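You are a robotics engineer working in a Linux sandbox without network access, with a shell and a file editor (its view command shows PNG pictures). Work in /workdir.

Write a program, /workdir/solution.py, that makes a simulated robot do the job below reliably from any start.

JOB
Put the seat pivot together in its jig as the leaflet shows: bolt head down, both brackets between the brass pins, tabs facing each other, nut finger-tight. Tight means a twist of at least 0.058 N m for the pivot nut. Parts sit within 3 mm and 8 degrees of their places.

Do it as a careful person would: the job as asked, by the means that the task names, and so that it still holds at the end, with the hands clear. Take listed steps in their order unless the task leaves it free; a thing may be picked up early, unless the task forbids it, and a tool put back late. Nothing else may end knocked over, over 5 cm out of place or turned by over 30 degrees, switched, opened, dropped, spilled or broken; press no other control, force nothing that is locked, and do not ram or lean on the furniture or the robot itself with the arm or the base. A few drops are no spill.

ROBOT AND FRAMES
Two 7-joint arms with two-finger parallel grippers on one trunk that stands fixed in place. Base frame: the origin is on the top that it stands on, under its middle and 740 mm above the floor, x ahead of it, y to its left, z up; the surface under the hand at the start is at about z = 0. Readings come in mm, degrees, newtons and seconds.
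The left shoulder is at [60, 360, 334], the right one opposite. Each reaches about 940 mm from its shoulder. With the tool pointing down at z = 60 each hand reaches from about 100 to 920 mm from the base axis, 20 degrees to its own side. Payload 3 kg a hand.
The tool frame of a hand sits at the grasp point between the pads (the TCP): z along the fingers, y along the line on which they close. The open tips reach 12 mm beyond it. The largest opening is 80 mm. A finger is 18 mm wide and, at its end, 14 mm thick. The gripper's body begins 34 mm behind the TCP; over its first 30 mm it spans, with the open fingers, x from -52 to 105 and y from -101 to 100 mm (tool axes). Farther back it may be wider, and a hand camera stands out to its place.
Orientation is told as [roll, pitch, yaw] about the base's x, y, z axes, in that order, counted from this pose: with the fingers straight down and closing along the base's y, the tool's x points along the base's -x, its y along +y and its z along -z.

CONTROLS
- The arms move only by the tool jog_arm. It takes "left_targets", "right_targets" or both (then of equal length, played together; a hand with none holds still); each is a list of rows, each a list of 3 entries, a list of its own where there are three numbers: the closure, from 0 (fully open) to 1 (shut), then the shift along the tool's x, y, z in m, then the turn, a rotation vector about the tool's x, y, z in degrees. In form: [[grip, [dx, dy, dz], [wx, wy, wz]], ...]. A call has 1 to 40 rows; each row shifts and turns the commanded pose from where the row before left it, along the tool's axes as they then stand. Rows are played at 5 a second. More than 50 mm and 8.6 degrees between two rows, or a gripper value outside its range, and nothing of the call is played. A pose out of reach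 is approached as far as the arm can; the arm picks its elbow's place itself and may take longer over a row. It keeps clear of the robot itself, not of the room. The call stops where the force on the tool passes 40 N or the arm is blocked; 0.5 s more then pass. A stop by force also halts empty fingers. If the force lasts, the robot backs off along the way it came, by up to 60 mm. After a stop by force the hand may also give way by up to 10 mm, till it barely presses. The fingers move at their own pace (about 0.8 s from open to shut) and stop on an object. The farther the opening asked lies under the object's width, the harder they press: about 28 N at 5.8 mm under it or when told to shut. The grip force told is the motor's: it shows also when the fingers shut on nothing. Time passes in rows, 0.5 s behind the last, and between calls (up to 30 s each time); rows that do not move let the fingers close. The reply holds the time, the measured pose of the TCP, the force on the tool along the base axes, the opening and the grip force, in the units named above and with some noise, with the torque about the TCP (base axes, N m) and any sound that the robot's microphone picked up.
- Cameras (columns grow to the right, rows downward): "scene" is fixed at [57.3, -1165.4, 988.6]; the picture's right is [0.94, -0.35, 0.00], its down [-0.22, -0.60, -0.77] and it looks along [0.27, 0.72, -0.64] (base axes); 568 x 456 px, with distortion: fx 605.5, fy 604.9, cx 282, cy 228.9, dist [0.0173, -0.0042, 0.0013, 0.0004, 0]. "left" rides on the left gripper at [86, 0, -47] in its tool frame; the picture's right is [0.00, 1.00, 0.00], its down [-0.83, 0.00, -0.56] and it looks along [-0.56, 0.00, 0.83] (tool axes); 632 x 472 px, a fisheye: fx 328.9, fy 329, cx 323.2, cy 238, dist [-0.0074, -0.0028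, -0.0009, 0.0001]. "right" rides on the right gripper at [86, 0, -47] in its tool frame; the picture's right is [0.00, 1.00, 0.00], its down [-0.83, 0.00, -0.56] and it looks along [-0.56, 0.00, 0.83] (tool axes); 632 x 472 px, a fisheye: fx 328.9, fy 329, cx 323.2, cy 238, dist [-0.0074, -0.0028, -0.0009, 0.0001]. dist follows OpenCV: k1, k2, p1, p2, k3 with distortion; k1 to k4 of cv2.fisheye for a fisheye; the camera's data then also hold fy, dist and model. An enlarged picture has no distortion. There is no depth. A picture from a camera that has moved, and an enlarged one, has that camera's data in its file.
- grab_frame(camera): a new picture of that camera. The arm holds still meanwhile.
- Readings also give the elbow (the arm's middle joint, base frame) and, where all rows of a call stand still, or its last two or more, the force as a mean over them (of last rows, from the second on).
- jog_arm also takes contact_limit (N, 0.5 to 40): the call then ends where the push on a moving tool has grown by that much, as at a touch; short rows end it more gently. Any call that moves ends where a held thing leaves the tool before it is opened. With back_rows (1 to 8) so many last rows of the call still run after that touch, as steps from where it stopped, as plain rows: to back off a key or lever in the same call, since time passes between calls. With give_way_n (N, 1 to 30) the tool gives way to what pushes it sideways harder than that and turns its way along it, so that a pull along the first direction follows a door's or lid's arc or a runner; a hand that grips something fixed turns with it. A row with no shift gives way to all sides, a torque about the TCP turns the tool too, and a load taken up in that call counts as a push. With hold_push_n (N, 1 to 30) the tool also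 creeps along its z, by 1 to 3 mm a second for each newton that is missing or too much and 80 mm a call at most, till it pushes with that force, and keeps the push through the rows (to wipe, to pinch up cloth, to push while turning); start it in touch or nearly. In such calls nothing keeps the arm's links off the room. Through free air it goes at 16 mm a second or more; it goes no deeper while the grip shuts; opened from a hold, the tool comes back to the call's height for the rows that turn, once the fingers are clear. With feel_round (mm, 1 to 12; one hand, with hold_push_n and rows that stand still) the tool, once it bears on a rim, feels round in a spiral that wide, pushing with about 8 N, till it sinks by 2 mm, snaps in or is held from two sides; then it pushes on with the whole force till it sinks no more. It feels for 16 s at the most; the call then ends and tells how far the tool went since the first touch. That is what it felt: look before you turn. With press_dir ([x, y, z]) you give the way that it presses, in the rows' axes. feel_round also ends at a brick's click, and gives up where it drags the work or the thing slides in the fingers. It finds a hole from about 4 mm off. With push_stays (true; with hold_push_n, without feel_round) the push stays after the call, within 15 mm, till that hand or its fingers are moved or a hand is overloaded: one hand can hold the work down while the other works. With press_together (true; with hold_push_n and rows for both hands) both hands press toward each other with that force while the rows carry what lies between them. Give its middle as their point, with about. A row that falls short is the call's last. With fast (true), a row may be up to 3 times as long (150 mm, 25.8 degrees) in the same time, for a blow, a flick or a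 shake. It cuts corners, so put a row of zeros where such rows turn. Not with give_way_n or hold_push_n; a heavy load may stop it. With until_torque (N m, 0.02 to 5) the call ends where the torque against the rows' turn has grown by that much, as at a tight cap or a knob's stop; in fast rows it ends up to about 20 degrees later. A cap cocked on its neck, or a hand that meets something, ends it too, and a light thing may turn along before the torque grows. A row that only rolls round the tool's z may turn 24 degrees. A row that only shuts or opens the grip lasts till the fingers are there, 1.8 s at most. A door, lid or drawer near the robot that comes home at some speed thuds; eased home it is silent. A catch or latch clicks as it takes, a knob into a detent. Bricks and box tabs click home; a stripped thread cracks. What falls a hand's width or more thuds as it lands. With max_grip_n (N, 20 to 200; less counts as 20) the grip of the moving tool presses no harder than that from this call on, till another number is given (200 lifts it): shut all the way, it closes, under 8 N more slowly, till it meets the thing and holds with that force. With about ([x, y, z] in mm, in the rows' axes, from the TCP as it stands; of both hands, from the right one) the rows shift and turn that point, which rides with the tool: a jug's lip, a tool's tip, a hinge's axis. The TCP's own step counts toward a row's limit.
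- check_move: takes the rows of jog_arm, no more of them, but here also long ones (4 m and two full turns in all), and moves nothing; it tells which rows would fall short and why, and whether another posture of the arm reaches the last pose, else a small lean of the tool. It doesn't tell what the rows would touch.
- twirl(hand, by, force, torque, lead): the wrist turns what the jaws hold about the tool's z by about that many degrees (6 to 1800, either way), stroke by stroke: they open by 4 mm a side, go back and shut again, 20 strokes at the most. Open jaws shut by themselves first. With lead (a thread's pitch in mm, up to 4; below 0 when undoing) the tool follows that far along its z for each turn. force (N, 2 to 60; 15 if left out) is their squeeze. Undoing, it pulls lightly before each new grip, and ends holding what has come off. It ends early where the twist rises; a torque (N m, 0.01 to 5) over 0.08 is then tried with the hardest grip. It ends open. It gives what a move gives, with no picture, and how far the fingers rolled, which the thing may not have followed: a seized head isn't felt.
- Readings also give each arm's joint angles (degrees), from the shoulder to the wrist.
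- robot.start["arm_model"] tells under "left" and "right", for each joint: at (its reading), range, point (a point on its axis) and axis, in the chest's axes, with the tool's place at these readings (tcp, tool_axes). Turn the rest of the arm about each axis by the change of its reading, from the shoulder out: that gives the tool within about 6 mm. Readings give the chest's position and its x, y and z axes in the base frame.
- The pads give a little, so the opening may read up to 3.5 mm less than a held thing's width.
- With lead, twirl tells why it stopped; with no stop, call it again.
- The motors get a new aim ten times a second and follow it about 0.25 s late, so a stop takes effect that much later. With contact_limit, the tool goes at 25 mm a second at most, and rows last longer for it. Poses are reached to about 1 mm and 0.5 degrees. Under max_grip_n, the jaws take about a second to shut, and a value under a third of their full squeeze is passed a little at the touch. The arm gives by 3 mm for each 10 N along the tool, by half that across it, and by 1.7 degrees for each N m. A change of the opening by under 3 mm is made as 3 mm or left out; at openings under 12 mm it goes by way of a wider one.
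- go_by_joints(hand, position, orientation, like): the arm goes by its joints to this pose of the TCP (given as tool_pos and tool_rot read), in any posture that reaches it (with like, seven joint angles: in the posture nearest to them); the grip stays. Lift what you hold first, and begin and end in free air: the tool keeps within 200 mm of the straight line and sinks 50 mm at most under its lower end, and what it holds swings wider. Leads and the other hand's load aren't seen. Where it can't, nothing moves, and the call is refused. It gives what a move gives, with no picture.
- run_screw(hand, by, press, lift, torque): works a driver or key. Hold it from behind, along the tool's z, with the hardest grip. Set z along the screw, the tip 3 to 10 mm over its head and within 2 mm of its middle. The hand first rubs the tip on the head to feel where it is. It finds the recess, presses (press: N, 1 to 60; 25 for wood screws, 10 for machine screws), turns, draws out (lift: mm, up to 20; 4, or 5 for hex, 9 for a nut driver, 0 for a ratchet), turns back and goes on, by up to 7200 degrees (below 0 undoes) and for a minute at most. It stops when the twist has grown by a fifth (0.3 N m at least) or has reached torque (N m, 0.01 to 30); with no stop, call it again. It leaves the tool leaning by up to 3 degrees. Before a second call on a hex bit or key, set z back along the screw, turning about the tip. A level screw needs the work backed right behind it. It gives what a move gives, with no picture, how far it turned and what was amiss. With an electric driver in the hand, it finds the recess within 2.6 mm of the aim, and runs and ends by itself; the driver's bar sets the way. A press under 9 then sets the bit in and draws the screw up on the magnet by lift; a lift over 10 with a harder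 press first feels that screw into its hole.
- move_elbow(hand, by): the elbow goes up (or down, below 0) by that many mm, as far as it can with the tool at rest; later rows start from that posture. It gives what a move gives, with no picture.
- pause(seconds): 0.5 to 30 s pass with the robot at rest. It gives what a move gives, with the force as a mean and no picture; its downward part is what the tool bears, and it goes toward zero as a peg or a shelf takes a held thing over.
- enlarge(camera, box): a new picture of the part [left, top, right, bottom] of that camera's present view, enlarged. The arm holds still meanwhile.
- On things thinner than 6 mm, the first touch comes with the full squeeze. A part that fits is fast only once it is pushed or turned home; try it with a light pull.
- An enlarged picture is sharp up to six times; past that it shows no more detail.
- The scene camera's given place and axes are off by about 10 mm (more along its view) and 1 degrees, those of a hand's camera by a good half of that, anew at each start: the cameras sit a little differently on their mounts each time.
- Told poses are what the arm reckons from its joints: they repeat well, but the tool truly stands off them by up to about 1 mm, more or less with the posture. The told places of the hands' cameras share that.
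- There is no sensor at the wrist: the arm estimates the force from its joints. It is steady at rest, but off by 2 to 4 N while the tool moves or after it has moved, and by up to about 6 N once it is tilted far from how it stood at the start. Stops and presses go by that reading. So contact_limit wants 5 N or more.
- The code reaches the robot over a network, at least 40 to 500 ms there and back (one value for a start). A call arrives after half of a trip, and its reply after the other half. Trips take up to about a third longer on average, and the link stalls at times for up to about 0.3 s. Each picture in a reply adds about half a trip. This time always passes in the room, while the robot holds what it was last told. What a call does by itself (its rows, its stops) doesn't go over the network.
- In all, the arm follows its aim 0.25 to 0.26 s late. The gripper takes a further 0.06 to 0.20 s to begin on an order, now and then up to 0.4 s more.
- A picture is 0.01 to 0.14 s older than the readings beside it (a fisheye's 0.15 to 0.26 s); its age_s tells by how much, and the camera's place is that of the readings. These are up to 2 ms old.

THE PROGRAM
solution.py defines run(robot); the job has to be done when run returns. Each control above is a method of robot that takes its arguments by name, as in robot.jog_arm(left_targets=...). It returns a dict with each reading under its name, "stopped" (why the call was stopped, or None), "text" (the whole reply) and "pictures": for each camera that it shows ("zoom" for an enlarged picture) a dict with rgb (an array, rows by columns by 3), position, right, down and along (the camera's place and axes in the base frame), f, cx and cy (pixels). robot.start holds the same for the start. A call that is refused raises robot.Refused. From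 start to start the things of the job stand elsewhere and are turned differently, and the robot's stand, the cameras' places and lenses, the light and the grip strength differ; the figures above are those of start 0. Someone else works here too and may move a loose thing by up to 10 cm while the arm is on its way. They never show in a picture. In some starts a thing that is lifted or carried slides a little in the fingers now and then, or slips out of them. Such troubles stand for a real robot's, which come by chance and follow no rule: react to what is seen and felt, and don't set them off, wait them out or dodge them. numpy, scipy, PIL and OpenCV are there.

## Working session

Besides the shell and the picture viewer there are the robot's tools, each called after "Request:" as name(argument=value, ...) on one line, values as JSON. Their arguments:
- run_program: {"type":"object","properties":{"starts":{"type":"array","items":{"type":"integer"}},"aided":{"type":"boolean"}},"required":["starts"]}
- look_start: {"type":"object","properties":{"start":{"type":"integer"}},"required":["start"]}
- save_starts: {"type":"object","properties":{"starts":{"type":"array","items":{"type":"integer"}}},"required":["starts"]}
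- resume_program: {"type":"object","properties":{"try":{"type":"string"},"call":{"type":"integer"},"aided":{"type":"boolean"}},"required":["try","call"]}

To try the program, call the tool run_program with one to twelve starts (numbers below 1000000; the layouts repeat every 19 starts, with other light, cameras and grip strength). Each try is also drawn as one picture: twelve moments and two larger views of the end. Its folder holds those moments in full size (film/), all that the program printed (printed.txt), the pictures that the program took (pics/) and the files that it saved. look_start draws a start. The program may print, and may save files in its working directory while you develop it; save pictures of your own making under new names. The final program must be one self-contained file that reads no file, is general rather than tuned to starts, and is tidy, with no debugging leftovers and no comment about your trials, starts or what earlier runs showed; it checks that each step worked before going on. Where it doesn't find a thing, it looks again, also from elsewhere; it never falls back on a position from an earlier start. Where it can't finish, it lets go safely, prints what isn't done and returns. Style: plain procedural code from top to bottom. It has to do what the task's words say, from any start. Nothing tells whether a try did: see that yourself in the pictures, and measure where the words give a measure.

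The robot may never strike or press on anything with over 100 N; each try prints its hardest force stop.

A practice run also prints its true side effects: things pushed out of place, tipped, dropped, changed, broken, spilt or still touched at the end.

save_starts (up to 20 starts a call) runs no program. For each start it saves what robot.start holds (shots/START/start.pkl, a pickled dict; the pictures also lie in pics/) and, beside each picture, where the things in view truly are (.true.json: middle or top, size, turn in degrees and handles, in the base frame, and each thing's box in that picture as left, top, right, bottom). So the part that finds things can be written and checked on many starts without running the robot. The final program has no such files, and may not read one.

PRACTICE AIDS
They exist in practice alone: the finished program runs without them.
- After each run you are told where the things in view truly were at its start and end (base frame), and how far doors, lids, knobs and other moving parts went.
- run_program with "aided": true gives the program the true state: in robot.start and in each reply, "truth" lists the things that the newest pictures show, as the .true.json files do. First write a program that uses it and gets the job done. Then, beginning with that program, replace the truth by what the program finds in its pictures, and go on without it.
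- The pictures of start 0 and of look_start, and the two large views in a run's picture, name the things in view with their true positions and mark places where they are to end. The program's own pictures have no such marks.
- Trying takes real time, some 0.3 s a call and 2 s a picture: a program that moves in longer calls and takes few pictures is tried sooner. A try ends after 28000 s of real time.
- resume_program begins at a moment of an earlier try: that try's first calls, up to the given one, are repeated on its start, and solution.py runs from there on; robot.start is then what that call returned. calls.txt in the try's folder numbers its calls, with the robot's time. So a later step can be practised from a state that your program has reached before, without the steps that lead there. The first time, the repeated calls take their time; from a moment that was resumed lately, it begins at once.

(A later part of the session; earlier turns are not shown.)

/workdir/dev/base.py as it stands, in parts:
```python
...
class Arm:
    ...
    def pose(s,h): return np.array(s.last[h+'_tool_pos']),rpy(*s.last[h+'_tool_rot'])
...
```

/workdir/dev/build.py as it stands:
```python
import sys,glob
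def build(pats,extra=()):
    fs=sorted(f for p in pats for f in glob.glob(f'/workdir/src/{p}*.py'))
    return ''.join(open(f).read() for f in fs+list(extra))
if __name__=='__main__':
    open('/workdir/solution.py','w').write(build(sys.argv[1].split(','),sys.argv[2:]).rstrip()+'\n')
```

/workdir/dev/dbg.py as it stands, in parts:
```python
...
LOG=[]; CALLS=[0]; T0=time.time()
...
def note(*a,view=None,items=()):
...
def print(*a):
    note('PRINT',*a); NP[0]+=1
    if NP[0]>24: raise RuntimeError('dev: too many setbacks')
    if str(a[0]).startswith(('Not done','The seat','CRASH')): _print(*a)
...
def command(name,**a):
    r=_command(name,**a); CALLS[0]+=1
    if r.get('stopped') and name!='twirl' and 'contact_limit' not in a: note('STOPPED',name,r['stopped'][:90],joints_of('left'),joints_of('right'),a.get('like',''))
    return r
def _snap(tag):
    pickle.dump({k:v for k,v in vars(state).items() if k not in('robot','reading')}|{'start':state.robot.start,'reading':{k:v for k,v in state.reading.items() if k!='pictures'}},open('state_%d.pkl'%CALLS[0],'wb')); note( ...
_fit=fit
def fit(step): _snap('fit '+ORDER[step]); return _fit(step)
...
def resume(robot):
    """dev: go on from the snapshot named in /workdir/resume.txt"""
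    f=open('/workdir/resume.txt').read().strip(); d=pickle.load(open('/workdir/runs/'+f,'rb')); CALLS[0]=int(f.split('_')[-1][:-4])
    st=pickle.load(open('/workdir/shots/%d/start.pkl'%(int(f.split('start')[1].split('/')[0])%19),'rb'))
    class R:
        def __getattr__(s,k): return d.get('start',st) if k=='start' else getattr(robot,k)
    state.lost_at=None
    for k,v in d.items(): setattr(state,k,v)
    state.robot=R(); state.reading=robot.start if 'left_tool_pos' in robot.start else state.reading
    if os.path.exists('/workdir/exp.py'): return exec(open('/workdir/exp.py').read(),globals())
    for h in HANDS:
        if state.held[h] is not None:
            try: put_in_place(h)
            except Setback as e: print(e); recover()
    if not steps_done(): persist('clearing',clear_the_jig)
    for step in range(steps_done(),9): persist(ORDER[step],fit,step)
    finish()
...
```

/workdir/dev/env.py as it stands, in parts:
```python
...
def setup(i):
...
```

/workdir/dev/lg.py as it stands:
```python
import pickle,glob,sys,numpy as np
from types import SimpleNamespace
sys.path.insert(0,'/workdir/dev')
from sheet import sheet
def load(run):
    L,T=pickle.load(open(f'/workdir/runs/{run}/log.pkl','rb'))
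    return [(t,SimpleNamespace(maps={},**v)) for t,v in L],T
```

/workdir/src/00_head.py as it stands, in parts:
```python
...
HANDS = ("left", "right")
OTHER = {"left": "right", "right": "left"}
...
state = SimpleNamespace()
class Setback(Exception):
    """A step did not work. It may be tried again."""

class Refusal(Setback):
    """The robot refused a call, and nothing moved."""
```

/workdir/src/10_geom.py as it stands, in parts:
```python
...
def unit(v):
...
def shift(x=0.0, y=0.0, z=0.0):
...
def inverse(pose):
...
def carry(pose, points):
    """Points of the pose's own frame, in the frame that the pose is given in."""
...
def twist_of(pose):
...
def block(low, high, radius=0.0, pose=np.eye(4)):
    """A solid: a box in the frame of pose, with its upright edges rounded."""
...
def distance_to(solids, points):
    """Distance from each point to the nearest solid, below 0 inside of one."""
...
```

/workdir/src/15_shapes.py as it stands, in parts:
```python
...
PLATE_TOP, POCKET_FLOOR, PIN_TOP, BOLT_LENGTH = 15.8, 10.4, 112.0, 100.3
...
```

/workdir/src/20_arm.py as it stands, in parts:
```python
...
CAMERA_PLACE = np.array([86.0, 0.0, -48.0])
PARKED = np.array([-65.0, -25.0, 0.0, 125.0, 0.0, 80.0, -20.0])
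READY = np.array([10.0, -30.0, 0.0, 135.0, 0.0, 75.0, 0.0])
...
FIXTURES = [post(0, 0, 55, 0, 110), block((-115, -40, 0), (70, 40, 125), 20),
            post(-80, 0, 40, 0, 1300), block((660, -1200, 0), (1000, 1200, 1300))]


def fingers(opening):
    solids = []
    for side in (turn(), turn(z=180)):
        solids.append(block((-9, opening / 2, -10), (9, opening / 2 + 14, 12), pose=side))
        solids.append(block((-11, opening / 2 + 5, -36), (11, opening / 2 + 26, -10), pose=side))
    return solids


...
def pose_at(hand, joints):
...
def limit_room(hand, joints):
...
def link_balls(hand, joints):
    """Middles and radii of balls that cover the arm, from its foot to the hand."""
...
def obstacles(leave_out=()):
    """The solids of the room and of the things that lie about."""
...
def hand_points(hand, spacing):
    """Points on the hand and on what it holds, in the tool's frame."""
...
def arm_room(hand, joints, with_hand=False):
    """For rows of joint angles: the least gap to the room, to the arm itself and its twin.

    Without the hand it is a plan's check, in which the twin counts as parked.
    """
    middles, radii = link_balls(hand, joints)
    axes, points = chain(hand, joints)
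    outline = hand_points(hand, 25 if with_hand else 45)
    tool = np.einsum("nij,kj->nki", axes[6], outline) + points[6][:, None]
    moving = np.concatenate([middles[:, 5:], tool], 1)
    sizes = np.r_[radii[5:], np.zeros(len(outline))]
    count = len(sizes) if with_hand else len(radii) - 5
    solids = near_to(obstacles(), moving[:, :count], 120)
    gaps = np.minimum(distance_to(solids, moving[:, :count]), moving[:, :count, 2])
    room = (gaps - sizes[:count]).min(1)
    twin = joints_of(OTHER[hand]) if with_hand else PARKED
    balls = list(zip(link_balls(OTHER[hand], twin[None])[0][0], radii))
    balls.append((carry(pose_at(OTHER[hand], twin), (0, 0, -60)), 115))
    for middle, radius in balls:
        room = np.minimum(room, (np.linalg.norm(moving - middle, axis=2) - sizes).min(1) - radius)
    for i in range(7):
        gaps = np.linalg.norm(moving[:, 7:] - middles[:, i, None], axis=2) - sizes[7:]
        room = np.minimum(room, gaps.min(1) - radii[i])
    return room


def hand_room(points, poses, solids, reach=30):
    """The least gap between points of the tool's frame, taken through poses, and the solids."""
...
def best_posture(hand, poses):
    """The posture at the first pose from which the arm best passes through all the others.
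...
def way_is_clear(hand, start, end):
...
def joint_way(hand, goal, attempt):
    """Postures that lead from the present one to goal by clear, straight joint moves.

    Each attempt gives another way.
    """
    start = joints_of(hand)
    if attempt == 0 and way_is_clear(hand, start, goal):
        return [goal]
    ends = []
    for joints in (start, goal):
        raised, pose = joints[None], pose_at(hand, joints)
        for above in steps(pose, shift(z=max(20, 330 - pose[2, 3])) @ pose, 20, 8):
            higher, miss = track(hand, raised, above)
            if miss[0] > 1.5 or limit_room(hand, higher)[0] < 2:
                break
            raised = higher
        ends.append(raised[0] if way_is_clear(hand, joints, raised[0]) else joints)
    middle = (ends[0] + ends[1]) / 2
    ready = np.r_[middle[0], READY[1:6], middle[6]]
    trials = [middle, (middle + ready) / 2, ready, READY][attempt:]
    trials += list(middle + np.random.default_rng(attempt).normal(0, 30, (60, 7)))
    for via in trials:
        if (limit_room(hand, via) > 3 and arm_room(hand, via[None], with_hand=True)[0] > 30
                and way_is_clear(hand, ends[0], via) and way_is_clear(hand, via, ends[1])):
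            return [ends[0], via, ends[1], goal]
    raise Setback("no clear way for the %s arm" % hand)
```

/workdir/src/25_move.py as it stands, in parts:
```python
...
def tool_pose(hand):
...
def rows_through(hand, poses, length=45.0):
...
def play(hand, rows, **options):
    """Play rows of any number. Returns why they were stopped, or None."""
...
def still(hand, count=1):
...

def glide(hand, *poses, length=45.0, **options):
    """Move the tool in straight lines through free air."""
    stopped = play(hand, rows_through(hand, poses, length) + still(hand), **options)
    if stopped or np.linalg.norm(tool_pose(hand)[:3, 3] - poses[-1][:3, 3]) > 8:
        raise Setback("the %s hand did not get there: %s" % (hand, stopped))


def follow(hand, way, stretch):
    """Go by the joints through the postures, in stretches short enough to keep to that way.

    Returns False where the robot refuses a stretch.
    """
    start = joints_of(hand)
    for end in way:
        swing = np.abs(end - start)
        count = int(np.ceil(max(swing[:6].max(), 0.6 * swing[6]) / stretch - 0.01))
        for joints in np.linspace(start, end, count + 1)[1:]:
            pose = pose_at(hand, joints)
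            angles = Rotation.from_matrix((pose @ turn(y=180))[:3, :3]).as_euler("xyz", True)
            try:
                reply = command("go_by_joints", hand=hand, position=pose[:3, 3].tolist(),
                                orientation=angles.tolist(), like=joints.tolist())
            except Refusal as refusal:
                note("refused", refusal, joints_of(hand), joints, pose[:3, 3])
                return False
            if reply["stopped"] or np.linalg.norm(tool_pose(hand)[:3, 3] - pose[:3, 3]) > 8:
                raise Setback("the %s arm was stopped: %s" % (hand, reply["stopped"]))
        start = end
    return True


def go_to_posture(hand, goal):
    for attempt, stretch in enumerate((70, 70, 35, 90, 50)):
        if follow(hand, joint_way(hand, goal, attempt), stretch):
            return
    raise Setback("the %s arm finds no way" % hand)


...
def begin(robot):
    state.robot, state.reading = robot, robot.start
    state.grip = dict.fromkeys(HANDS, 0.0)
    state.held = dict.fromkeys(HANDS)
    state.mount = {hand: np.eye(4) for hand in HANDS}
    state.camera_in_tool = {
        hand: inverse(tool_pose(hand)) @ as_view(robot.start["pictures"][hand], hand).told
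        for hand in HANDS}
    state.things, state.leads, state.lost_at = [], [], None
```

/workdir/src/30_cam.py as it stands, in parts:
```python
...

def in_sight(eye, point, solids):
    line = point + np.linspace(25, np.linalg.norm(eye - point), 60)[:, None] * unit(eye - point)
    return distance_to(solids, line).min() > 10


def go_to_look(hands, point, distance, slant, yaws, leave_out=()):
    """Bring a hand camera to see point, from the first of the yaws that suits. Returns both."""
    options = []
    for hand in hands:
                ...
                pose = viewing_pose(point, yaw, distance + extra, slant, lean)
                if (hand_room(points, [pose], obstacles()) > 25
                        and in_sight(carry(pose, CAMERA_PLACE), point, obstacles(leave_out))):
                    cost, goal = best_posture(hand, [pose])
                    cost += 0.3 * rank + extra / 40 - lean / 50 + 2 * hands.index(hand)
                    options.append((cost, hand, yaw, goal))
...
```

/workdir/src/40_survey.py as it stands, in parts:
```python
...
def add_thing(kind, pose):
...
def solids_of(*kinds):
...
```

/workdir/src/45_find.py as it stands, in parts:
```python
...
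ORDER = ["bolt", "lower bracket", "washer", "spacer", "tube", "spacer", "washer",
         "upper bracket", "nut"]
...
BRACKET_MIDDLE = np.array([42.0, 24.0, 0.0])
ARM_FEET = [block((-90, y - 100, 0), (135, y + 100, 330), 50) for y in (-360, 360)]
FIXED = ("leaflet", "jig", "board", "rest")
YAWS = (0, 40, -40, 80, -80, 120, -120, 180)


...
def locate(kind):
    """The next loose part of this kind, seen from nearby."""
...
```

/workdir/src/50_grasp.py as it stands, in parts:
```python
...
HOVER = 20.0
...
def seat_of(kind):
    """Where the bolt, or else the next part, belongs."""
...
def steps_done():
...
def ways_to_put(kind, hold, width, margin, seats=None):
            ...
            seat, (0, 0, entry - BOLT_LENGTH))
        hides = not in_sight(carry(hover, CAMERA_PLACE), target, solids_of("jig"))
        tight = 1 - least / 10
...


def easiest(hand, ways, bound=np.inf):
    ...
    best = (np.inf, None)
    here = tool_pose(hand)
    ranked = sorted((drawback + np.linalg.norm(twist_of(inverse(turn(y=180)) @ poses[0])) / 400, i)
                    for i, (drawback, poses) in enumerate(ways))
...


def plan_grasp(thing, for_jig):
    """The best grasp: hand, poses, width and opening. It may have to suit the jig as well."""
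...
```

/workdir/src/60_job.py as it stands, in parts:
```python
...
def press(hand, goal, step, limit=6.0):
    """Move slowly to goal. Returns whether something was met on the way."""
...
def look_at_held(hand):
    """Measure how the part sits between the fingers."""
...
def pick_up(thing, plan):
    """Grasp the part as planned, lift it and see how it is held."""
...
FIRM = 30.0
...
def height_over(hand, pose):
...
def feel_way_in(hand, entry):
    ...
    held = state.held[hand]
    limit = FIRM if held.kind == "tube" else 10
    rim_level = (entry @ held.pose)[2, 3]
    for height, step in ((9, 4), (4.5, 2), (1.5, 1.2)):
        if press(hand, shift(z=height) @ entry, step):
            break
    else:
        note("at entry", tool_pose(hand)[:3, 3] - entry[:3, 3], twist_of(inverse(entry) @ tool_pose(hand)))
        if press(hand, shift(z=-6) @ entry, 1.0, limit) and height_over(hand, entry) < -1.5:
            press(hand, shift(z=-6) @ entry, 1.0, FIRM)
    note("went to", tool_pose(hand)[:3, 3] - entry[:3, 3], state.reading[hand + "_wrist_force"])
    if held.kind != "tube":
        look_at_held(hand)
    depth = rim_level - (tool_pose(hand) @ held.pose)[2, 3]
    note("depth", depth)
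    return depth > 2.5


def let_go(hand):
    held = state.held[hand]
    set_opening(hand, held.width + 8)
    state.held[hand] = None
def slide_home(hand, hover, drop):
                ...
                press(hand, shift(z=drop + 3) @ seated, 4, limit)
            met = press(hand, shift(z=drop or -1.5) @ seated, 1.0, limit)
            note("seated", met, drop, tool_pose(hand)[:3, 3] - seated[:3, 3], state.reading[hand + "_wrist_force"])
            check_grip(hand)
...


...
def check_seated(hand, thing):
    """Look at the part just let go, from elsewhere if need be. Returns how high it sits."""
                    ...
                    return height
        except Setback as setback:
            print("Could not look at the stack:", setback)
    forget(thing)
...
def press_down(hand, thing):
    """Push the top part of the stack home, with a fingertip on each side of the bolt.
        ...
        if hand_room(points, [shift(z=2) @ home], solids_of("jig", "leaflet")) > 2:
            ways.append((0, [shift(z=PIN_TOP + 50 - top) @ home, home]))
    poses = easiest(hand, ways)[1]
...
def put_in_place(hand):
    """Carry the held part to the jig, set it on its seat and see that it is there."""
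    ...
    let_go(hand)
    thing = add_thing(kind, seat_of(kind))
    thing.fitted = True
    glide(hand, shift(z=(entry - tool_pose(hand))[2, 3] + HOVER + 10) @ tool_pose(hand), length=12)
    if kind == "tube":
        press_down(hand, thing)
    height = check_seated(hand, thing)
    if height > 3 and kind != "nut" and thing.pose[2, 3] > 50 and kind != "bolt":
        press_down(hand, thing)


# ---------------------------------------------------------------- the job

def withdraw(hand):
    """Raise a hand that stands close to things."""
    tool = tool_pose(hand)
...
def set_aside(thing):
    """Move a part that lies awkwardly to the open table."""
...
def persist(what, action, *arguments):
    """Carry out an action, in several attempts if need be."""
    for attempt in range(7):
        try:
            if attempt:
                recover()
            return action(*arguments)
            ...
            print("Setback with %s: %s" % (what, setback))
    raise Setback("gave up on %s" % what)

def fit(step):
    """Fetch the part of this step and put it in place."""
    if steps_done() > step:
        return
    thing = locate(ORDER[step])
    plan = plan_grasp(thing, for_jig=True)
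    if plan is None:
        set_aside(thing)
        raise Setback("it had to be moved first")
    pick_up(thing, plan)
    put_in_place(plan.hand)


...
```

Request:
run_program(starts=[7], aided=true)

```text
start 7: the program ran to its end; ended at 637 s after 337 calls; force stops 0; side effects: none; picture: runs/024_start7/film.png
truly, at the start (base frame, mm): pivot bolt middle [284.0, 225.0, 58.0], turned -81.0 degrees; lower hinge bracket middle [351.0, -316.0, 36.0], turned -97.0 degrees; leather pivot washer middle [239.0, 217.0, 18.0], turned -81.0 degrees; pivot spacer middle [426.0, 165.0, 6.0], turned -161.0 degrees; pivot tube middle [427.0, 74.0, 24.0], turned -155.0 degrees; pivot spacer middle [545.0, 157.0, 6.0], turned 107.0 degrees; leather pivot washer middle [248.0, 163.0, 18.0], turned -81.0 degrees; upper hinge bracket middle [343.0, -449.0, 11.0], turned 27.0 degrees; pivot nut middle [320.0, 53.0, 13.0], turned 39.0 degrees; leaflet middle [661.0, -92.0, 133.0], turned -88.0 degrees
truly, at the end (base frame, mm): pivot bolt middle [284.0, 225.0, 58.0], turned -81.0 degrees; lower hinge bracket middle [351.0, -316.0, 36.0], turned -97.0 degrees; leather pivot washer middle [239.0, 217.0, 18.0], turned -81.0 degrees; pivot spacer middle [426.0, 165.0, 6.0], turned -161.0 degrees; pivot tube middle [427.0, 74.0, 24.0], turned -155.0 degrees; pivot spacer middle [545.0, 157.0, 6.0], turned 107.0 degrees; leather pivot washer middle [248.0, 163.0, 18.0], turned -81.0 degrees; upper hinge bracket middle [343.0, -449.0, 11.0], turned 27.0 degrees; pivot nut middle [320.0, 53.0, 13.0], turned 39.0 degrees; bracket rest middle [333.0, -384.0, 21.0], turned -97.0 degrees
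```

```bash
cd /workdir && sed -n '/^c2[2-5][0-9] /p' runs/021_start4/notes.txt | cut -c1-200 | head -40; echo; sed -n '/^c24[0-9] /p' runs/021_start0/notes.txt | cut -c1-200
```

```text
c224 309s [36] small [(1.29, 'tube'), (0.29, 'washer'), (0.23, 'spacer'), (0.01, 'tube')] [208.21  11.57  24.16]
c224 309s  grasp cost 0.89
c228 313s [37] before grasp tube 0.77 [ 0.11  0.1  -0.18]
c232 319s  at grasp [0.21 0.14 0.08]
c235 322s [38] held tube 0.78 [-0.24 -0.15 -0.14] [-0.03 -0.05 -0.02] 21.80
c235 322s  ===== put left cpu 67 real 466
c241 330s [39] held tube 0.78 [-0.62  0.02 -0.63] [-0.21 -0.04  0.13] 21.80
c242 330s [40] jig 0.76 [ 370.64 -130.39    0.06] -90.02
c243 330s [41] tip 0.62 [0.16 0.09 0.15]
c247 336s  at entry [-0.28 -0.85  1.21] [ 0.14  0.32 -0.33]
c248 338s  went to [ 0.62  0.05 -2.29] [-1.1, 0.7, 4.7]
c248 338s  depth 2.29
c248 338s  PRINT The tube did not go in; aiming anew
c251 341s [42] held tube 0.78 [0.51 0.81 0.3 ] [ 0.08  0.07 -0.05] 21.80
c252 341s [43] jig 0.75 [ 370.83 -130.25   -0.15] -90.03
c253 341s [44] tip 0.26 [-0.75  9.64 -0.37]
c253 341s  PRINT Setback with the tube: the bolt's tip cannot be made out

c242 379s  at entry [-0.12  0.06  1.33] [-0.23  0.15 -0.  ]
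c243 382s  went to [ 0.08 -1.34 -2.57] [-0.8, 1.3, 7.7]
c243 382s  depth 2.58
c245 389s  seated False 0.00 [ 1.   -0.7   0.25] [-1.0, 3.5, 22.1]
c247 394s  PRINT Setback with the tube: the left hand did not get there: None
c247 394s  ===== fit tube cpu 70 real 568
c247 394s  ===== fit spacer cpu 70 real 568
```

```bash
cd /workdir && sed -i 's/block((660, -1200, 0)/block((690, -1200, 0)/' src/20_arm.py && cat > dev/t.py <<'E'
from env import *
setup(7)
O=pickle.load(open('/workdir/runs/024_start7/out.pkl','rb'))
for hand in HANDS:
    print(hand,' '.join('%d%s'%(o[3],'' if o[5][1] else '*') for o in sorted(O,key=lambda o:o[3]) if o[0]==hand))
    for o in sorted(O,key=lambda o:o[3]):
        if o[0]==hand and not o[5][1]:
            m,r=link_balls(hand,o[1][None]); m2,_=link_balls(OTHER[hand],o[2][None])
            g=np.linalg.norm(m[0][:,None]-m2[0],axis=2)-r[:,None]-r
            pts=carry(pose_at(hand,o[1]),hand_points(hand,15)); g2=(np.linalg.norm(pts[:,None]-m2[0],axis=2)-r).min(0)
            print(round(o[3]),o[5],pose_at(hand,o[1])[:3,3],o[1],np.unravel_index(g.argmin(),g.shape),round(g.min()),g2.argmin(),round(g2.min()))
E
cd dev; python3 t.py | sed 's/np.int64//g' | cut -c1-200
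```

```text
left 0* 1* 1* 3* 3* 3* 3 3 4 4* 5* 7 8* 9* 9* 12* 12 13* 13* 14* 14* 15 16 17* 18 18* 18 19* 20* 20* 22 22 22 23* 23 23* 25 26 26 30 44 52 54 69 71
0 [True, False] [ 229.6 -361.1  191. ] [ 78.2  52.2 -12.5  60.3  33.   81.2  57. ] ((13), (4)) 66 4 0
1 [True, False] [ 241.9 -406.5  201.8] [ 73.2  44.3   6.   75.9 -13.1  46.5  29. ] ((13), (4)) 1 4 0
1 [False, False] [ 252.7 -347.   217.7] [ 67.5  33.8   6.7  90.8   9.2  45.  -49. ] ((15), (4)) 54 4 1
3 [True, False] [ 265.7 -364.2  249.8] [ 96.2  47.2 -29.6  66.3   6.6  71.   89. ] ((13), (4)) 25 4 3
3 [True, False] [ 226.8 -257.   225. ] [ 33.6  26.3  39.8 109.3  11.4  46.5  91. ] ((15), (4)) 98 4 3
3 [True, False] [ 236.1 -167.6  220.9] [ 72.5  38.3  -0.1  78.8  -2.3 107.8  -3. ] ((15), (4)) 50 4 4
5 [True, False] [ 230.8 -340.1  246. ] [33.  45.9 45.8 86.  16.6 57.7 83. ] ((15), (4)) 117 4 5
6 [True, False] [ 203.1 -487.7  237.2] [ 67.   56.7  15.3  57.1  34.3  45.8 103. ] ((13), (4)) 17 4 5
9 [True, False] [ 282.1 -392.3  163.2] [ 66.6  52.6  15.1  66.  -30.1  59.6  81. ] ((13), (4)) 9 2 43
9 [True, False] [ 197.1 -185.9  213.3] [ 62.8  11.4  13.4 123.   -3.6  46.   67. ] ((15), (4)) 63 4 9
9 [True, False] [ 197.7 -309.1  166.6] [ 75.8  53.8 -12.8  63.6  44.   95.9  43. ] ((13), (4)) 90 4 10
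12 [True, False] [ 220.3 -290.9  198.8] [45.9 49.3 29.6 73.8 16.8 84.5 57. ] ((15), (4)) 112 4 12
13 [True, False] [ 243.2 -289.3  155.2] [ 69.1  29.    4.3 110.4  35.5  27.  105. ] ((15), (4)) 85 4 47
14 [True, False] [ 232.1 -202.2  252. ] [ 79.9  11.8  -7.3 115.7   1.9  52.6  37. ] ((15), (4)) 83 4 14
14 [True, False] [ 245.8 -400.   249. ] [77.6 43.7 -8.8 69.8 33.7 61.3 97. ] ((13), (4)) 73 4 14
14 [True, False] [ 259.7 -443.6  259.6] [ 86.2  53.8 -21.   53.1  24.4  62.1 -27. ] ((13), (4)) 39 4 14
17 [True, False] [ 215.7 -245.8  150.5] [67.1 38.2  6.1 88.2  9.1 75.6 27. ] ((15), (4)) 53 4 17
18 [True, False] [ 231.8 -188.8  257.1] [133.7  12.9 -59.8 124.3  -3.3  42.2  65. ] ((14), (6)) 77 4 18
20 [True, False] [ 276.3 -416.3  218. ] [ 70.6  49.1   8.6  64.7 -18.5  55.5  45. ] ((13), (4)) 22 4 20
20 [True, False] [ 257.3 -308.7  248.8] [  75.7   30.6   -2.7   87.6    1.5   61.9 -103. ] ((15), (4)) 54 4 32
20 [True, False] [ 238.  -204.6  242.4] [ 81.9  13.2  -9.8 115.3   2.8  51.7  47. ] ((15), (4)) 82 4 20
23 [False, False] [ 198.1 -207.8  225.8] [  92.8   17.1  -21.5  112.8   23.6   59.2 -125. ] ((15), (4)) 72 4 23
24 [True, False] [ 263.2 -353.5  224.5] [ 88.7  43.2 -21.2  73.1  15.6  66.5  19. ] ((13), (4)) 45 4 23
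right 5 6 11 15 15 15 16 16 17 18 18 20 21 21 22 24* 29 31 31 32 32 33 33 36 37 37 46 49 52 52 52 53 55 56 58 59 60 61 61 63 64 68 70 72 73
25 [True, False] [ 244.6 -420.3  153.8] [ 47.7 -92.4 -83.2 167.6 -64.7 110.3  51. ] ((4), (6)) 506 3 624
```

```bash
cd /workdir && grep -h -E "twirl|nut at|on bolt nut" runs/021_start0/notes.txt | cut -c1-220; python3 - <<'E'
def sub(p,a,b):
    s=open(p).read(); assert s.count(a)==1,(p,a,s.count(a)); open(p,'w').write(s.replace(a,b))
sub('src/00_head.py','''class Refusal(Setback):''','''class GiveUp(Exception):
    """The job cannot be finished."""


class Refusal(Setback):''')
sub('src/20_arm.py','''        room = np.minimum(room, (np.linalg.norm(moving - middle, axis=2) - sizes).min(1) - radius)
''','''        gaps = np.linalg.norm(moving - middle, axis=2) - sizes
        room = np.minimum(room, gaps.min(1) - radius - TWIN_MARGIN)
''')
sub('src/20_arm.py','''PARKED = np''','''TWIN_MARGIN = 22.0
PARKED = np''')
sub('src/20_arm.py','''    trials = [middle, (middle + ready) / 2, ready, READY][attempt:]
    trials += list(middle + np.random.default_rng(attempt).normal(0, 30, (60, 7)))
    for via in trials:
        if (limit_room(hand, via) > 3 and arm_room(hand, via[None], with_hand=True)[0] > 30
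                and way_is_clear(hand, ends[0], via) and way_is_clear(hand, via, ends[1])):
''','''    trials = [middle, (middle + ready) / 2, ready, READY][attempt:]
    trials += list(middle + np.random.default_rng(attempt).normal(0, 20, (100, 7)))
    for via in trials:
        if (limit_room(hand, via) > 3 and (pose_at(hand, via)[:3, 3] < (600, 800, 650)).all()
                and arm_room(hand, via[None], with_hand=True)[0] > 30
                and way_is_clear(hand, ends[0], via) and way_is_clear(hand, via, ends[1])):
''')
sub('src/25_move.py','''    stopped = play(hand, rows_through(hand, poses, length) + still(hand), **options)
    if stopped or np.linalg.norm(tool_pose(hand)[:3, 3] - poses[-1][:3, 3]) > 8:
        raise Setback("the %s hand did not get there: %s" % (hand, stopped))
''','''    for way in (poses, poses[-1:]):
        stopped = play(hand, rows_through(hand, way, length) + still(hand))
        if stopped:
            break
        if np.linalg.norm(tool_pose(hand)[:3, 3] - poses[-1][:3, 3]) < 4:
            return
    raise Setback("the %s hand did not get there: %s" % (hand, stopped))
''')
sub('src/25_move.py','def glide(hand, *poses, length=45.0, **options):','def glide(hand, *poses, length=45.0):')
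sub('src/25_move.py','''            if reply["stopped"] or np''','''            state.bumps += "force" in (reply["stopped"] or "")
            if state.bumps > 1:
                raise GiveUp("the %s arm runs into something" % hand)
            if reply["stopped"] or np''')
sub('src/25_move.py','enumerate((70, 70, 35, 90, 50))','enumerate((70, 70, 35, 90))')
sub('src/25_move.py','''    state.things, state.leads, state.lost_at = [], [], None
''','''    state.things, state.leads, state.lost_at = [], [], None
    state.bumps, state.tight = 0, False
''')
sub('src/30_cam.py','''def in_sight(eye, point, solids):
    line = point + np.linspace(25, np.linalg.norm(eye - point), 60)[:, None] * unit(eye - point)
    return distance_to(solids, line).min() > 10
''','''def obstruction(eye, point, solids):
    """From 0, where the line of sight keeps well clear of the solids, to 1 where it is cut."""
    line = point + np.linspace(20, np.linalg.norm(eye - point), 60)[:, None] * unit(eye - point)
    return np.clip(1 - distance_to(solids, line).min() / 10, 0, 1)
''')
sub('src/30_cam.py','''                if (hand_room(points, [pose], obstacles()) > 25
                        and in_sight(carry(pose, CAMERA_PLACE), point, obstacles(leave_out))):
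                    cost, goal = best_posture(hand, [pose])
                    cost += 0.3''','''                if hand_room(points, [pose], obstacles()) > 25:
                    cost, goal = best_posture(hand, [pose])
                    eye = carry(pose, CAMERA_PLACE)
                    cost += 8 * obstruction(eye, point, obstacles(leave_out) + ARM_FEET) ** 2
                    cost += 0.3''')
sub('src/45_find.py','''ARM_FEET = [block((-90, y - 100, 0), (135, y + 100, 330), 50) for y in (-360, 360)]
''','')
sub('src/20_arm.py','''

def fingers(opening):''','''ARM_FEET = [block((-90, y - 100, 0), (135, y + 100, 330), 50) for y in (-360, 360)]


def fingers(opening):''')
sub('src/50_grasp.py','''hides = not in_sight(carry(hover, CAMERA_PLACE), target, solids_of("jig"))''','''hides = obstruction(carry(hover, CAMERA_PLACE), target, solids_of("jig")) > 0''')
sub('src/60_job.py','''    limit = FIRM if held.kind == "tube" else 10
    rim_level = (entry @ held.pose)[2, 3]
    for height, step in ((9, 4), (4.5, 2), (1.5, 1.2)):
        if press(hand, shift(z=height) @ entry, step):
            break
    else:
        note("at entry", tool_pose(hand)[:3, 3] - entry[:3, 3], twist_of(inverse(entry) @ tool_pose(hand)))
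        if press(hand, shift(z=-6) @ entry, 1.0, limit) and height_over(hand, entry) < -1.5:
            press(hand, shift(z=-6) @ entry, 1.0, FIRM)
    note("went to", tool_pose(hand)[:3, 3] - entry[:3, 3], state.reading[hand + "_wrist_force"])
    if held.kind != "tube":
        look_at_held(hand)
    depth = rim_level - (tool_pose(hand) @ held.pose)[2, 3]
    note("depth", depth)
    return depth > 2.5
''','''    rim_level = (entry @ held.pose)[2, 3]
    for height, step, limit in ((9, 4, 6), (4.5, 2, 6), (1.5, 1.2, 6), (-6, 1.0, 10)):
        if press(hand, shift(z=height) @ entry, step, limit):
            break
    note("went to", height, tool_pose(hand)[:3, 3] - entry[:3, 3], state.reading[hand + "_wrist_force"])
    if held.kind != "tube":
        look_at_held(hand)
    depth = rim_level - (tool_pose(hand) @ held.pose)[2, 3]
    note("depth", depth)
    if held.kind == "tube" and depth > -1.5 or held.kind == "spacer" and 1.2 < depth < 3:
        # A ring that binds must be pushed on: drawing it back would lift the bolt.
        for limit in (FIRM, FIRM + 8):
            press(hand, shift(z=-14) @ entry, 1.5, limit)
            note("pushed", tool_pose(hand)[:3, 3] - entry[:3, 3], state.reading[hand + "_wrist_force"])
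            if height_over(hand, entry) < -4:
                break
        return height_over(hand, entry) < -1.5
    return depth > 2.5
''')
sub('src/60_job.py','''            met = press(hand, shift(z=drop or -1.5) @ seated, 1.0, limit)
            note("seated", met, drop,''','''            press(hand, shift(z=drop or -1.5) @ seated, 1.0, limit)
            note("seated", drop,''')
sub('src/60_job.py','''shift(z=PIN_TOP + 50 - top) @ home''','''shift(z=PIN_TOP + 55 - top) @ home''')
sub('src/60_job.py','''    thing = add_thing(kind, seat_of(kind))
    thing.fitted = True
    glide(hand, shift(z=(entry - tool_pose(hand))[2, 3] + HOVER + 10) @ tool_pose(hand), length=12)
    if kind == "tube":
        press_down(hand, thing)
    height = check_seated(hand, thing)
    if height > 3 and kind != "nut" and thing.pose[2, 3] > 50 and kind != "bolt":
        press_down(hand, thing)
''','''    thing = add_thing(kind, seat_of(kind))
    thing.fitted, thing.hand = True, hand
    glide(hand, shift(z=(entry - tool_pose(hand))[2, 3] + HOVER + 10) @ tool_pose(hand), length=12)


def make_sure(thing):
    """See that the part last put in place sits on its seat, and help it there if not."""
    kind, hand = thing.kind, thing.hand
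    if kind == "tube":
        press_down(hand, thing)
    height = check_seated(hand, thing)
    if height > 3 and kind != "nut" and thing.pose[2, 3] > 50 and kind != "bolt":
        press_down(hand, thing)
''')
sub('src/60_job.py','''    if steps_done() > step:
        return
    thing = locate(ORDER[step])
    plan = plan_grasp(thing, for_jig=True)
    if plan is None:
        set_aside(thing)
        raise Setback("it had to be moved first")
    pick_up(thing, plan)
    put_in_place(plan.hand)
''','''    if steps_done() == step:
        thing = locate(ORDER[step])
        plan = plan_grasp(thing, for_jig=True)
        if plan is None:
            set_aside(thing)
            raise Setback("it had to be moved first")
        pick_up(thing, plan)
        put_in_place(plan.hand)
    make_sure([thing for thing in state.things if thing.fitted][-1])
''')
sub('src/60_job.py','''    for attempt in range(7):
        try:''','''    for attempt in range(7):
        if state.reading["clock"] > TIME_LIMIT:
            break
        try:''')
sub('src/60_job.py','''    raise Setback("gave up on %s" % what)''','''    raise GiveUp("gave up on %s" % what)''')
sub('src/60_job.py','''def withdraw(hand):''','''TIME_LIMIT = 2000.0


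def withdraw(hand):''')
sub('src/60_job.py','''            except Setback as setback:
                print("While clearing''','''            except (Setback, GiveUp) as setback:
                print("While clearing''')
sub('src/60_job.py','''    except Setback as setback:
        print("Not done (%s). Still to be fitted: %s." % (setback,''','''    except GiveUp as reason:
        print("Not done (%s). Still to be fitted: %s." % (reason,''')
sub('src/50_grasp.py','''    here = tool_pose(hand)
''','')
sub('dev/dbg.py',"    state.lost_at=None\n","    state.lost_at=None; state.bumps=0; state.tight=False\n")
sub('dev/dbg.py',"try: put_in_place(h)","try: put_in_place(h); make_sure([t for t in state.things if t.fitted][-1])")
sub('dev/dbg.py',"NP[0]>24","NP[0]>16")
E
cat dev/t_plan.py
```

```text
c385 585s  nut at [-0.02  0.54  0.07] [0.0, -0.5, 1.2]
c386 644s  twirl None 900.00 7 [ 2.37 -2.07  3.2 ] [0.11 0.04 0.33]
c387 711s  twirl it turns too hard, or the strokes slip, at about 0.09 N m 831.00 8 [ 1.07 -0.97  0.3 ] [ -0.25  -0.47 -39.51]
c388 726s  twirl the twist at the wrist rose to the torque asked for 65.00 3 [ 0.87 -0.87  0.1 ] [-0.   -0.09 41.43]
c389 737s  twirl the twist at the wrist rose to the torque asked for 2.00 2 [ 0.77 -0.97 -0.1 ] [ 0.2  -0.08 45.33]
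c393 740s [76] on bolt nut 0.70 1.22 [-0.63 -0.02] 0.30
from env import *
import env; env.note=lambda *a:LAST.append(a[1]); LAST=[]
def truth_things(i):
    L,T=rough_log(i); th=pickle.load(open(f'cache/things{i}.pkl','rb')); state.things=[t for t in th if t.kind in FIXED+BRACKETS+('bolt',)]
    for t in T:
        k=t['name'].split()[-1]
        if k in SMALL:
            c=t['centre']; lev=level_at(*c[:2]); lying=t['tilt']>45
            if lying:
                m=[x for x in th if x.kind==k and np.linalg.norm(x.pose[:2,3]-c[:2])<8]; a=np.degrees(np.arctan2(*m[0].pose[1::-1,2])) if m else yaw_of(the('board').pose)
                add_thing(k,shift(*c[:2],RADIUS[k])@turn(z=a)@turn(y=90))
            else: add_thing(k,shift(*c[:2],lev+HEIGHT[k]/2)@turn(z=t['yaw']))
    for h in HANDS: state.reading[h+'_joint angles']=READY
if __name__=='__main__':
  for i in map(int,sys.argv[1:]):
    truth_things(i); out=[]; t0=time.time()
    for t in list(state.things):
        if t.kind in SMALL and np.linalg.norm((t.pose-the("jig").pose)[:2,3])<260 and hemmed_in_later(t):
            p=plan_grasp(t,False); out.append('ASIDE %s %s'%(t.kind,p and round(p.cost,1)))
            if p:
                forget(t); state.held[p.hand]=SimpleNamespace(kind=t.kind,width=p.width,pose=inverse(p.poses[1])@t.pose,taken_at=p.poses[1],taken_from=t.pose)
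                q=easiest(p.hand,ways_to_set_down(p.hand))[1]; n=add_thing(t.kind,q[1]@state.held[p.hand].pose); state.held[p.hand]=None; out.append(str(n.pose[:3,3].round())); state.things.insert(4,state.things.pop())
    for k in ORDER:
        if not loose(k): out.append('-'); add_thing(k,seat_of(k)).fitted=True; continue
        t=loose(k)[0]; t1=time.time(); p=plan_grasp(t,True)
        if p:
            G=inverse(t.pose)@p.poses[1]
            out.append('%s:%s%.1f/%d%s'%(k[:2],p.hand[0],p.cost,180-tilt_of(p.poses[1]),G[:3,3].round().astype(int).tolist() if k in BRACKETS else '')+('!' if p.opening-p.width<7 else '')+('(%ds)'%(time.time()-t1) if time.time()-t1>8 else ''))
        else: out.append(k[:2]+':NONE')
        t.pose=seat_of(k); t.fitted=True
    print(i,' '.join(out).replace(', ',','),round(time.time()-t0),flush=True)
```

```bash
cd /workdir/dev && (python3 t_plan.py 1 9 13 2 4 6 8 10 12 > /tmp/p1.txt 2>&1 & python3 t_plan.py 15 18 0 3 5 7 11 14 16 17 > /tmp/p2.txt 2>&1; wait); cat /tmp/p1.txt /tmp/p2.txt | cut -c1-230
```

```text
1 bo:l1.5/0 lo:l3.3/7[33,72,10](17s) wa:r3.2/0(10s) sp:r4.6/15(59s) tu:l0.9/0 sp:l1.0/0 wa:l2.3/0 up:r5.8/15[45,57,4](44s) nu:l0.7/0 137
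9 bo:r2.0/0 lo:l2.0/8[33,72,10] wa:r3.6/15(19s) sp:r1.9/0 tu:r3.2/0 sp:l0.8/0 wa:r1.4/0 up:r5.7/13[49,53,4](67s) nu:l0.8/0 96
13 bo:l1.7/0 lo:l6.4/0[31,75,15](123s) wa:r2.0/0 sp:l5.1/15 tu:l1.1/0 sp:l0.9/0 wa:r1.6/0 up:r3.7/22[49,53,4] nu:r0.8/0 139
2 ASIDE tube 3.9 [ 410. -450.   11.] bo:r1.6/0 lo:l2.1/7[33,72,10] wa:r2.1/0 sp:l1.7/0 tu:r5.5/20 sp:l0.9/0 wa:r1.4/0 up:r6.3/17[28,78,-3] nu:r1.3/0 15
4 bo:l1.0/0 lo:r1.7/8[33,72,10] wa:l2.3/0 sp:l1.5/0 tu:l1.0/0 sp:l1.0/0 wa:l1.1/0 up:r2.4/22[49,53,4] nu:r0.9/0 9
6 ASIDE tube 4.9 [410.  60.  11.] bo:l1.1/0 lo:r1.7/7[33,72,10] wa:l2.4/0 sp:l6.9/20(12s) tu:l5.8/10 sp:l1.4/0 wa:l1.6/0 up:r4.5/14[38,67,4] nu:r1.0/0 29
8 bo:l1.2/0 lo:r3.0/15[31,75,15](10s) wa:l1.9/0 sp:l1.4/0 tu:r2.1/0 sp:r1.6/0 wa:l0.8/0 up:r1.8/14[49,53,4] nu:l0.6/0 17
10 bo:l1.7/0 lo:l2.1/8[33,72,10] wa:r2.0/0 sp:r1.8/0 tu:r1.4/0 sp:l0.9/0 wa:r1.6/0 up:r1.8/10[33,72,-10] nu:l0.6/0 9
12 bo:r1.2/0 lo:l2.7/8[33,72,10] wa:r1.5/0 sp:r2.1/0 tu:l0.8/0 sp:l1.5/0 wa:l2.0/0 up:l1.7/1[33,72,-10] nu:r1.0/0 17
15 bo:l2.4/0 lo:r5.0/1[31,75,15](64s) wa:r3.0/0(9s) sp:r9.5/15(149s) tu:r2.0/15 sp:l1.0/0 wa:r2.4/0 up:r2.5/3[40,64,9] nu:l1.1/0 239
18 ASIDE spacer 2.1 [470.  90.   5.] bo:l1.4/0 lo:l4.1/8[31,75,15](41s) wa:r1.9/0 sp:l1.8/0 tu:r0.9/0 sp:r1.0/0 wa:l1.9/0 up:l6.5/35[18,0,7](17s) nu:r1.0/0 69
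0 bo:l0.8/0 lo:r1.7/7[33,72,10] wa:l1.8/0 sp:l1.3/0 tu:l1.2/0 sp:r1.3/0 wa:l0.9/0 up:r2.0/30[49,53,4] nu:r0.7/0 6
3 bo:l1.2/0 lo:l2.5/8[33,72,10] wa:l2.5/0 sp:l1.7/0 tu:l0.7/0 sp:l0.9/0 wa:l1.0/0 up:r3.0/17[33,72,-10](11s) nu:l0.6/0 22
5 bo:r1.2/0 lo:r1.9/7[33,72,10] wa:r1.5/0 sp:l1.4/0 tu:r0.9/0 sp:r1.2/0 wa:r1.1/0 up:r2.9/21[49,53,4] nu:l0.6/0 8
7 bo:r1.2/0 lo:l2.0/18[31,75,15] wa:r1.6/0 sp:l1.9/0 tu:l0.8/0 sp:l1.4/0 wa:r0.9/0 up:r2.5/24[38,67,4] nu:l0.6/0 5
11 ASIDE spacer 6.6 [260.  30.   6.] bo:l0.8/0 lo:r1.7/7[33,72,10] wa:l2.0/0 sp:l1.9/0 tu:r1.0/0 sp:l2.1/0 wa:l1.4/0 up:r1.8/27[33,72,-10] nu:r0.9/0 13
14 bo:l1.3/0 lo:r1.7/8[33,72,10] wa:l2.7/0 sp:l1.9/0 tu:l1.3/0 sp:l1.4/0 wa:l1.2/0 up:r2.5/18[42,62,4] nu:l0.6/0 9
16 bo:l1.0/0 lo:l3.3/7[31,75,15](9s) wa:l2.3/0 sp:l1.8/0 tu:r1.6/0 sp:r1.2/0 wa:l1.1/0 up:r2.1/12[45,57,4] nu:r0.7/0 14
17 bo:r2.0/0 lo:l2.2/10[31,75,15] wa:r1.8/0 sp:r2.0/0 tu:l0.8/0 sp:l1.0/0 wa:l1.6/0 up:r1.3/1[33,72,-10] nu:l0.6/0 7
```

```bash
cd /workdir && python3 - <<'E'
p='dev/dbg.py'; s=open(p).read()
s=s.replace("""CALLS[0]+=1
""","""CALLS[0]+=1
    for t in r.get('truth') or []:
        k=(t['name'],tuple(np.round(t.get('centre',[0])).astype(int)),round(t.get('tilt',0)/5)*5)
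        if k not in SEEN: SEEN.add(k); open('truth.txt','a').write('c%d %s %s yaw %.0f tilt %.0f\\n'%(CALLS[0],t['name'],[int(x) for x in k[1]],t.get('yaw',0),t.get('tilt',0)))
""",1).replace("LOG=[];","SEEN=set(); LOG=[];")
open(p,'w').write(s)
E
python3 dev/build.py 0,1,2,3,4,5,6 dev/dbg.py; cat dev/sum.py
```

```text
"""short summary of runs: python3 dev/sum.py first_run_number"""
import sys,glob,re
for d in sorted(glob.glob('/workdir/runs/*')):
    if not int(sys.argv[1])<=int(d.split('/')[-1][:3])<=int((sys.argv+[999])[2]): continue
    try: L=open(d+'/notes.txt').read().split('\n')
    except: continue
    print('==',d.split('/')[-1],L[-2][:60])
    on=[]; tw=[]; seen=[]
    for l in L:
        m=re.search(r'\[(\d+)\] on bolt (\D+) ([\d.]+) (\S+)',l)
        if m: on.append('%s%s:%.2f/%.1f'%(m[2][:2],m[1],float(m[3]),float(m[4])))
        elif ' pressed ' in l: on.append('P'+re.search(r'\[.*?(\S+)\s*\]',l)[1])
        elif ' twirl ' in l: m=re.search(r'twirl (.*?) (-?[\d.]+) (\d+) \[.*?(\S+)\s*\]',l); tw.append((m[1][-9:],round(float(m[2])),float(m[4])))
        elif 'PRINT' in l and 'is assembled' not in l or 'STOPPED' in l or 'Error' in l: 
            k=re.sub(r'[\d.-]+','',l)[:70]
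            if k not in seen and len(seen)<7: seen.append(k); print('  ',l[:130].replace('PRINT ',''))
    print('   ',' '.join(on),tw,'refused',sum(' refused ' in l for l in L))
```

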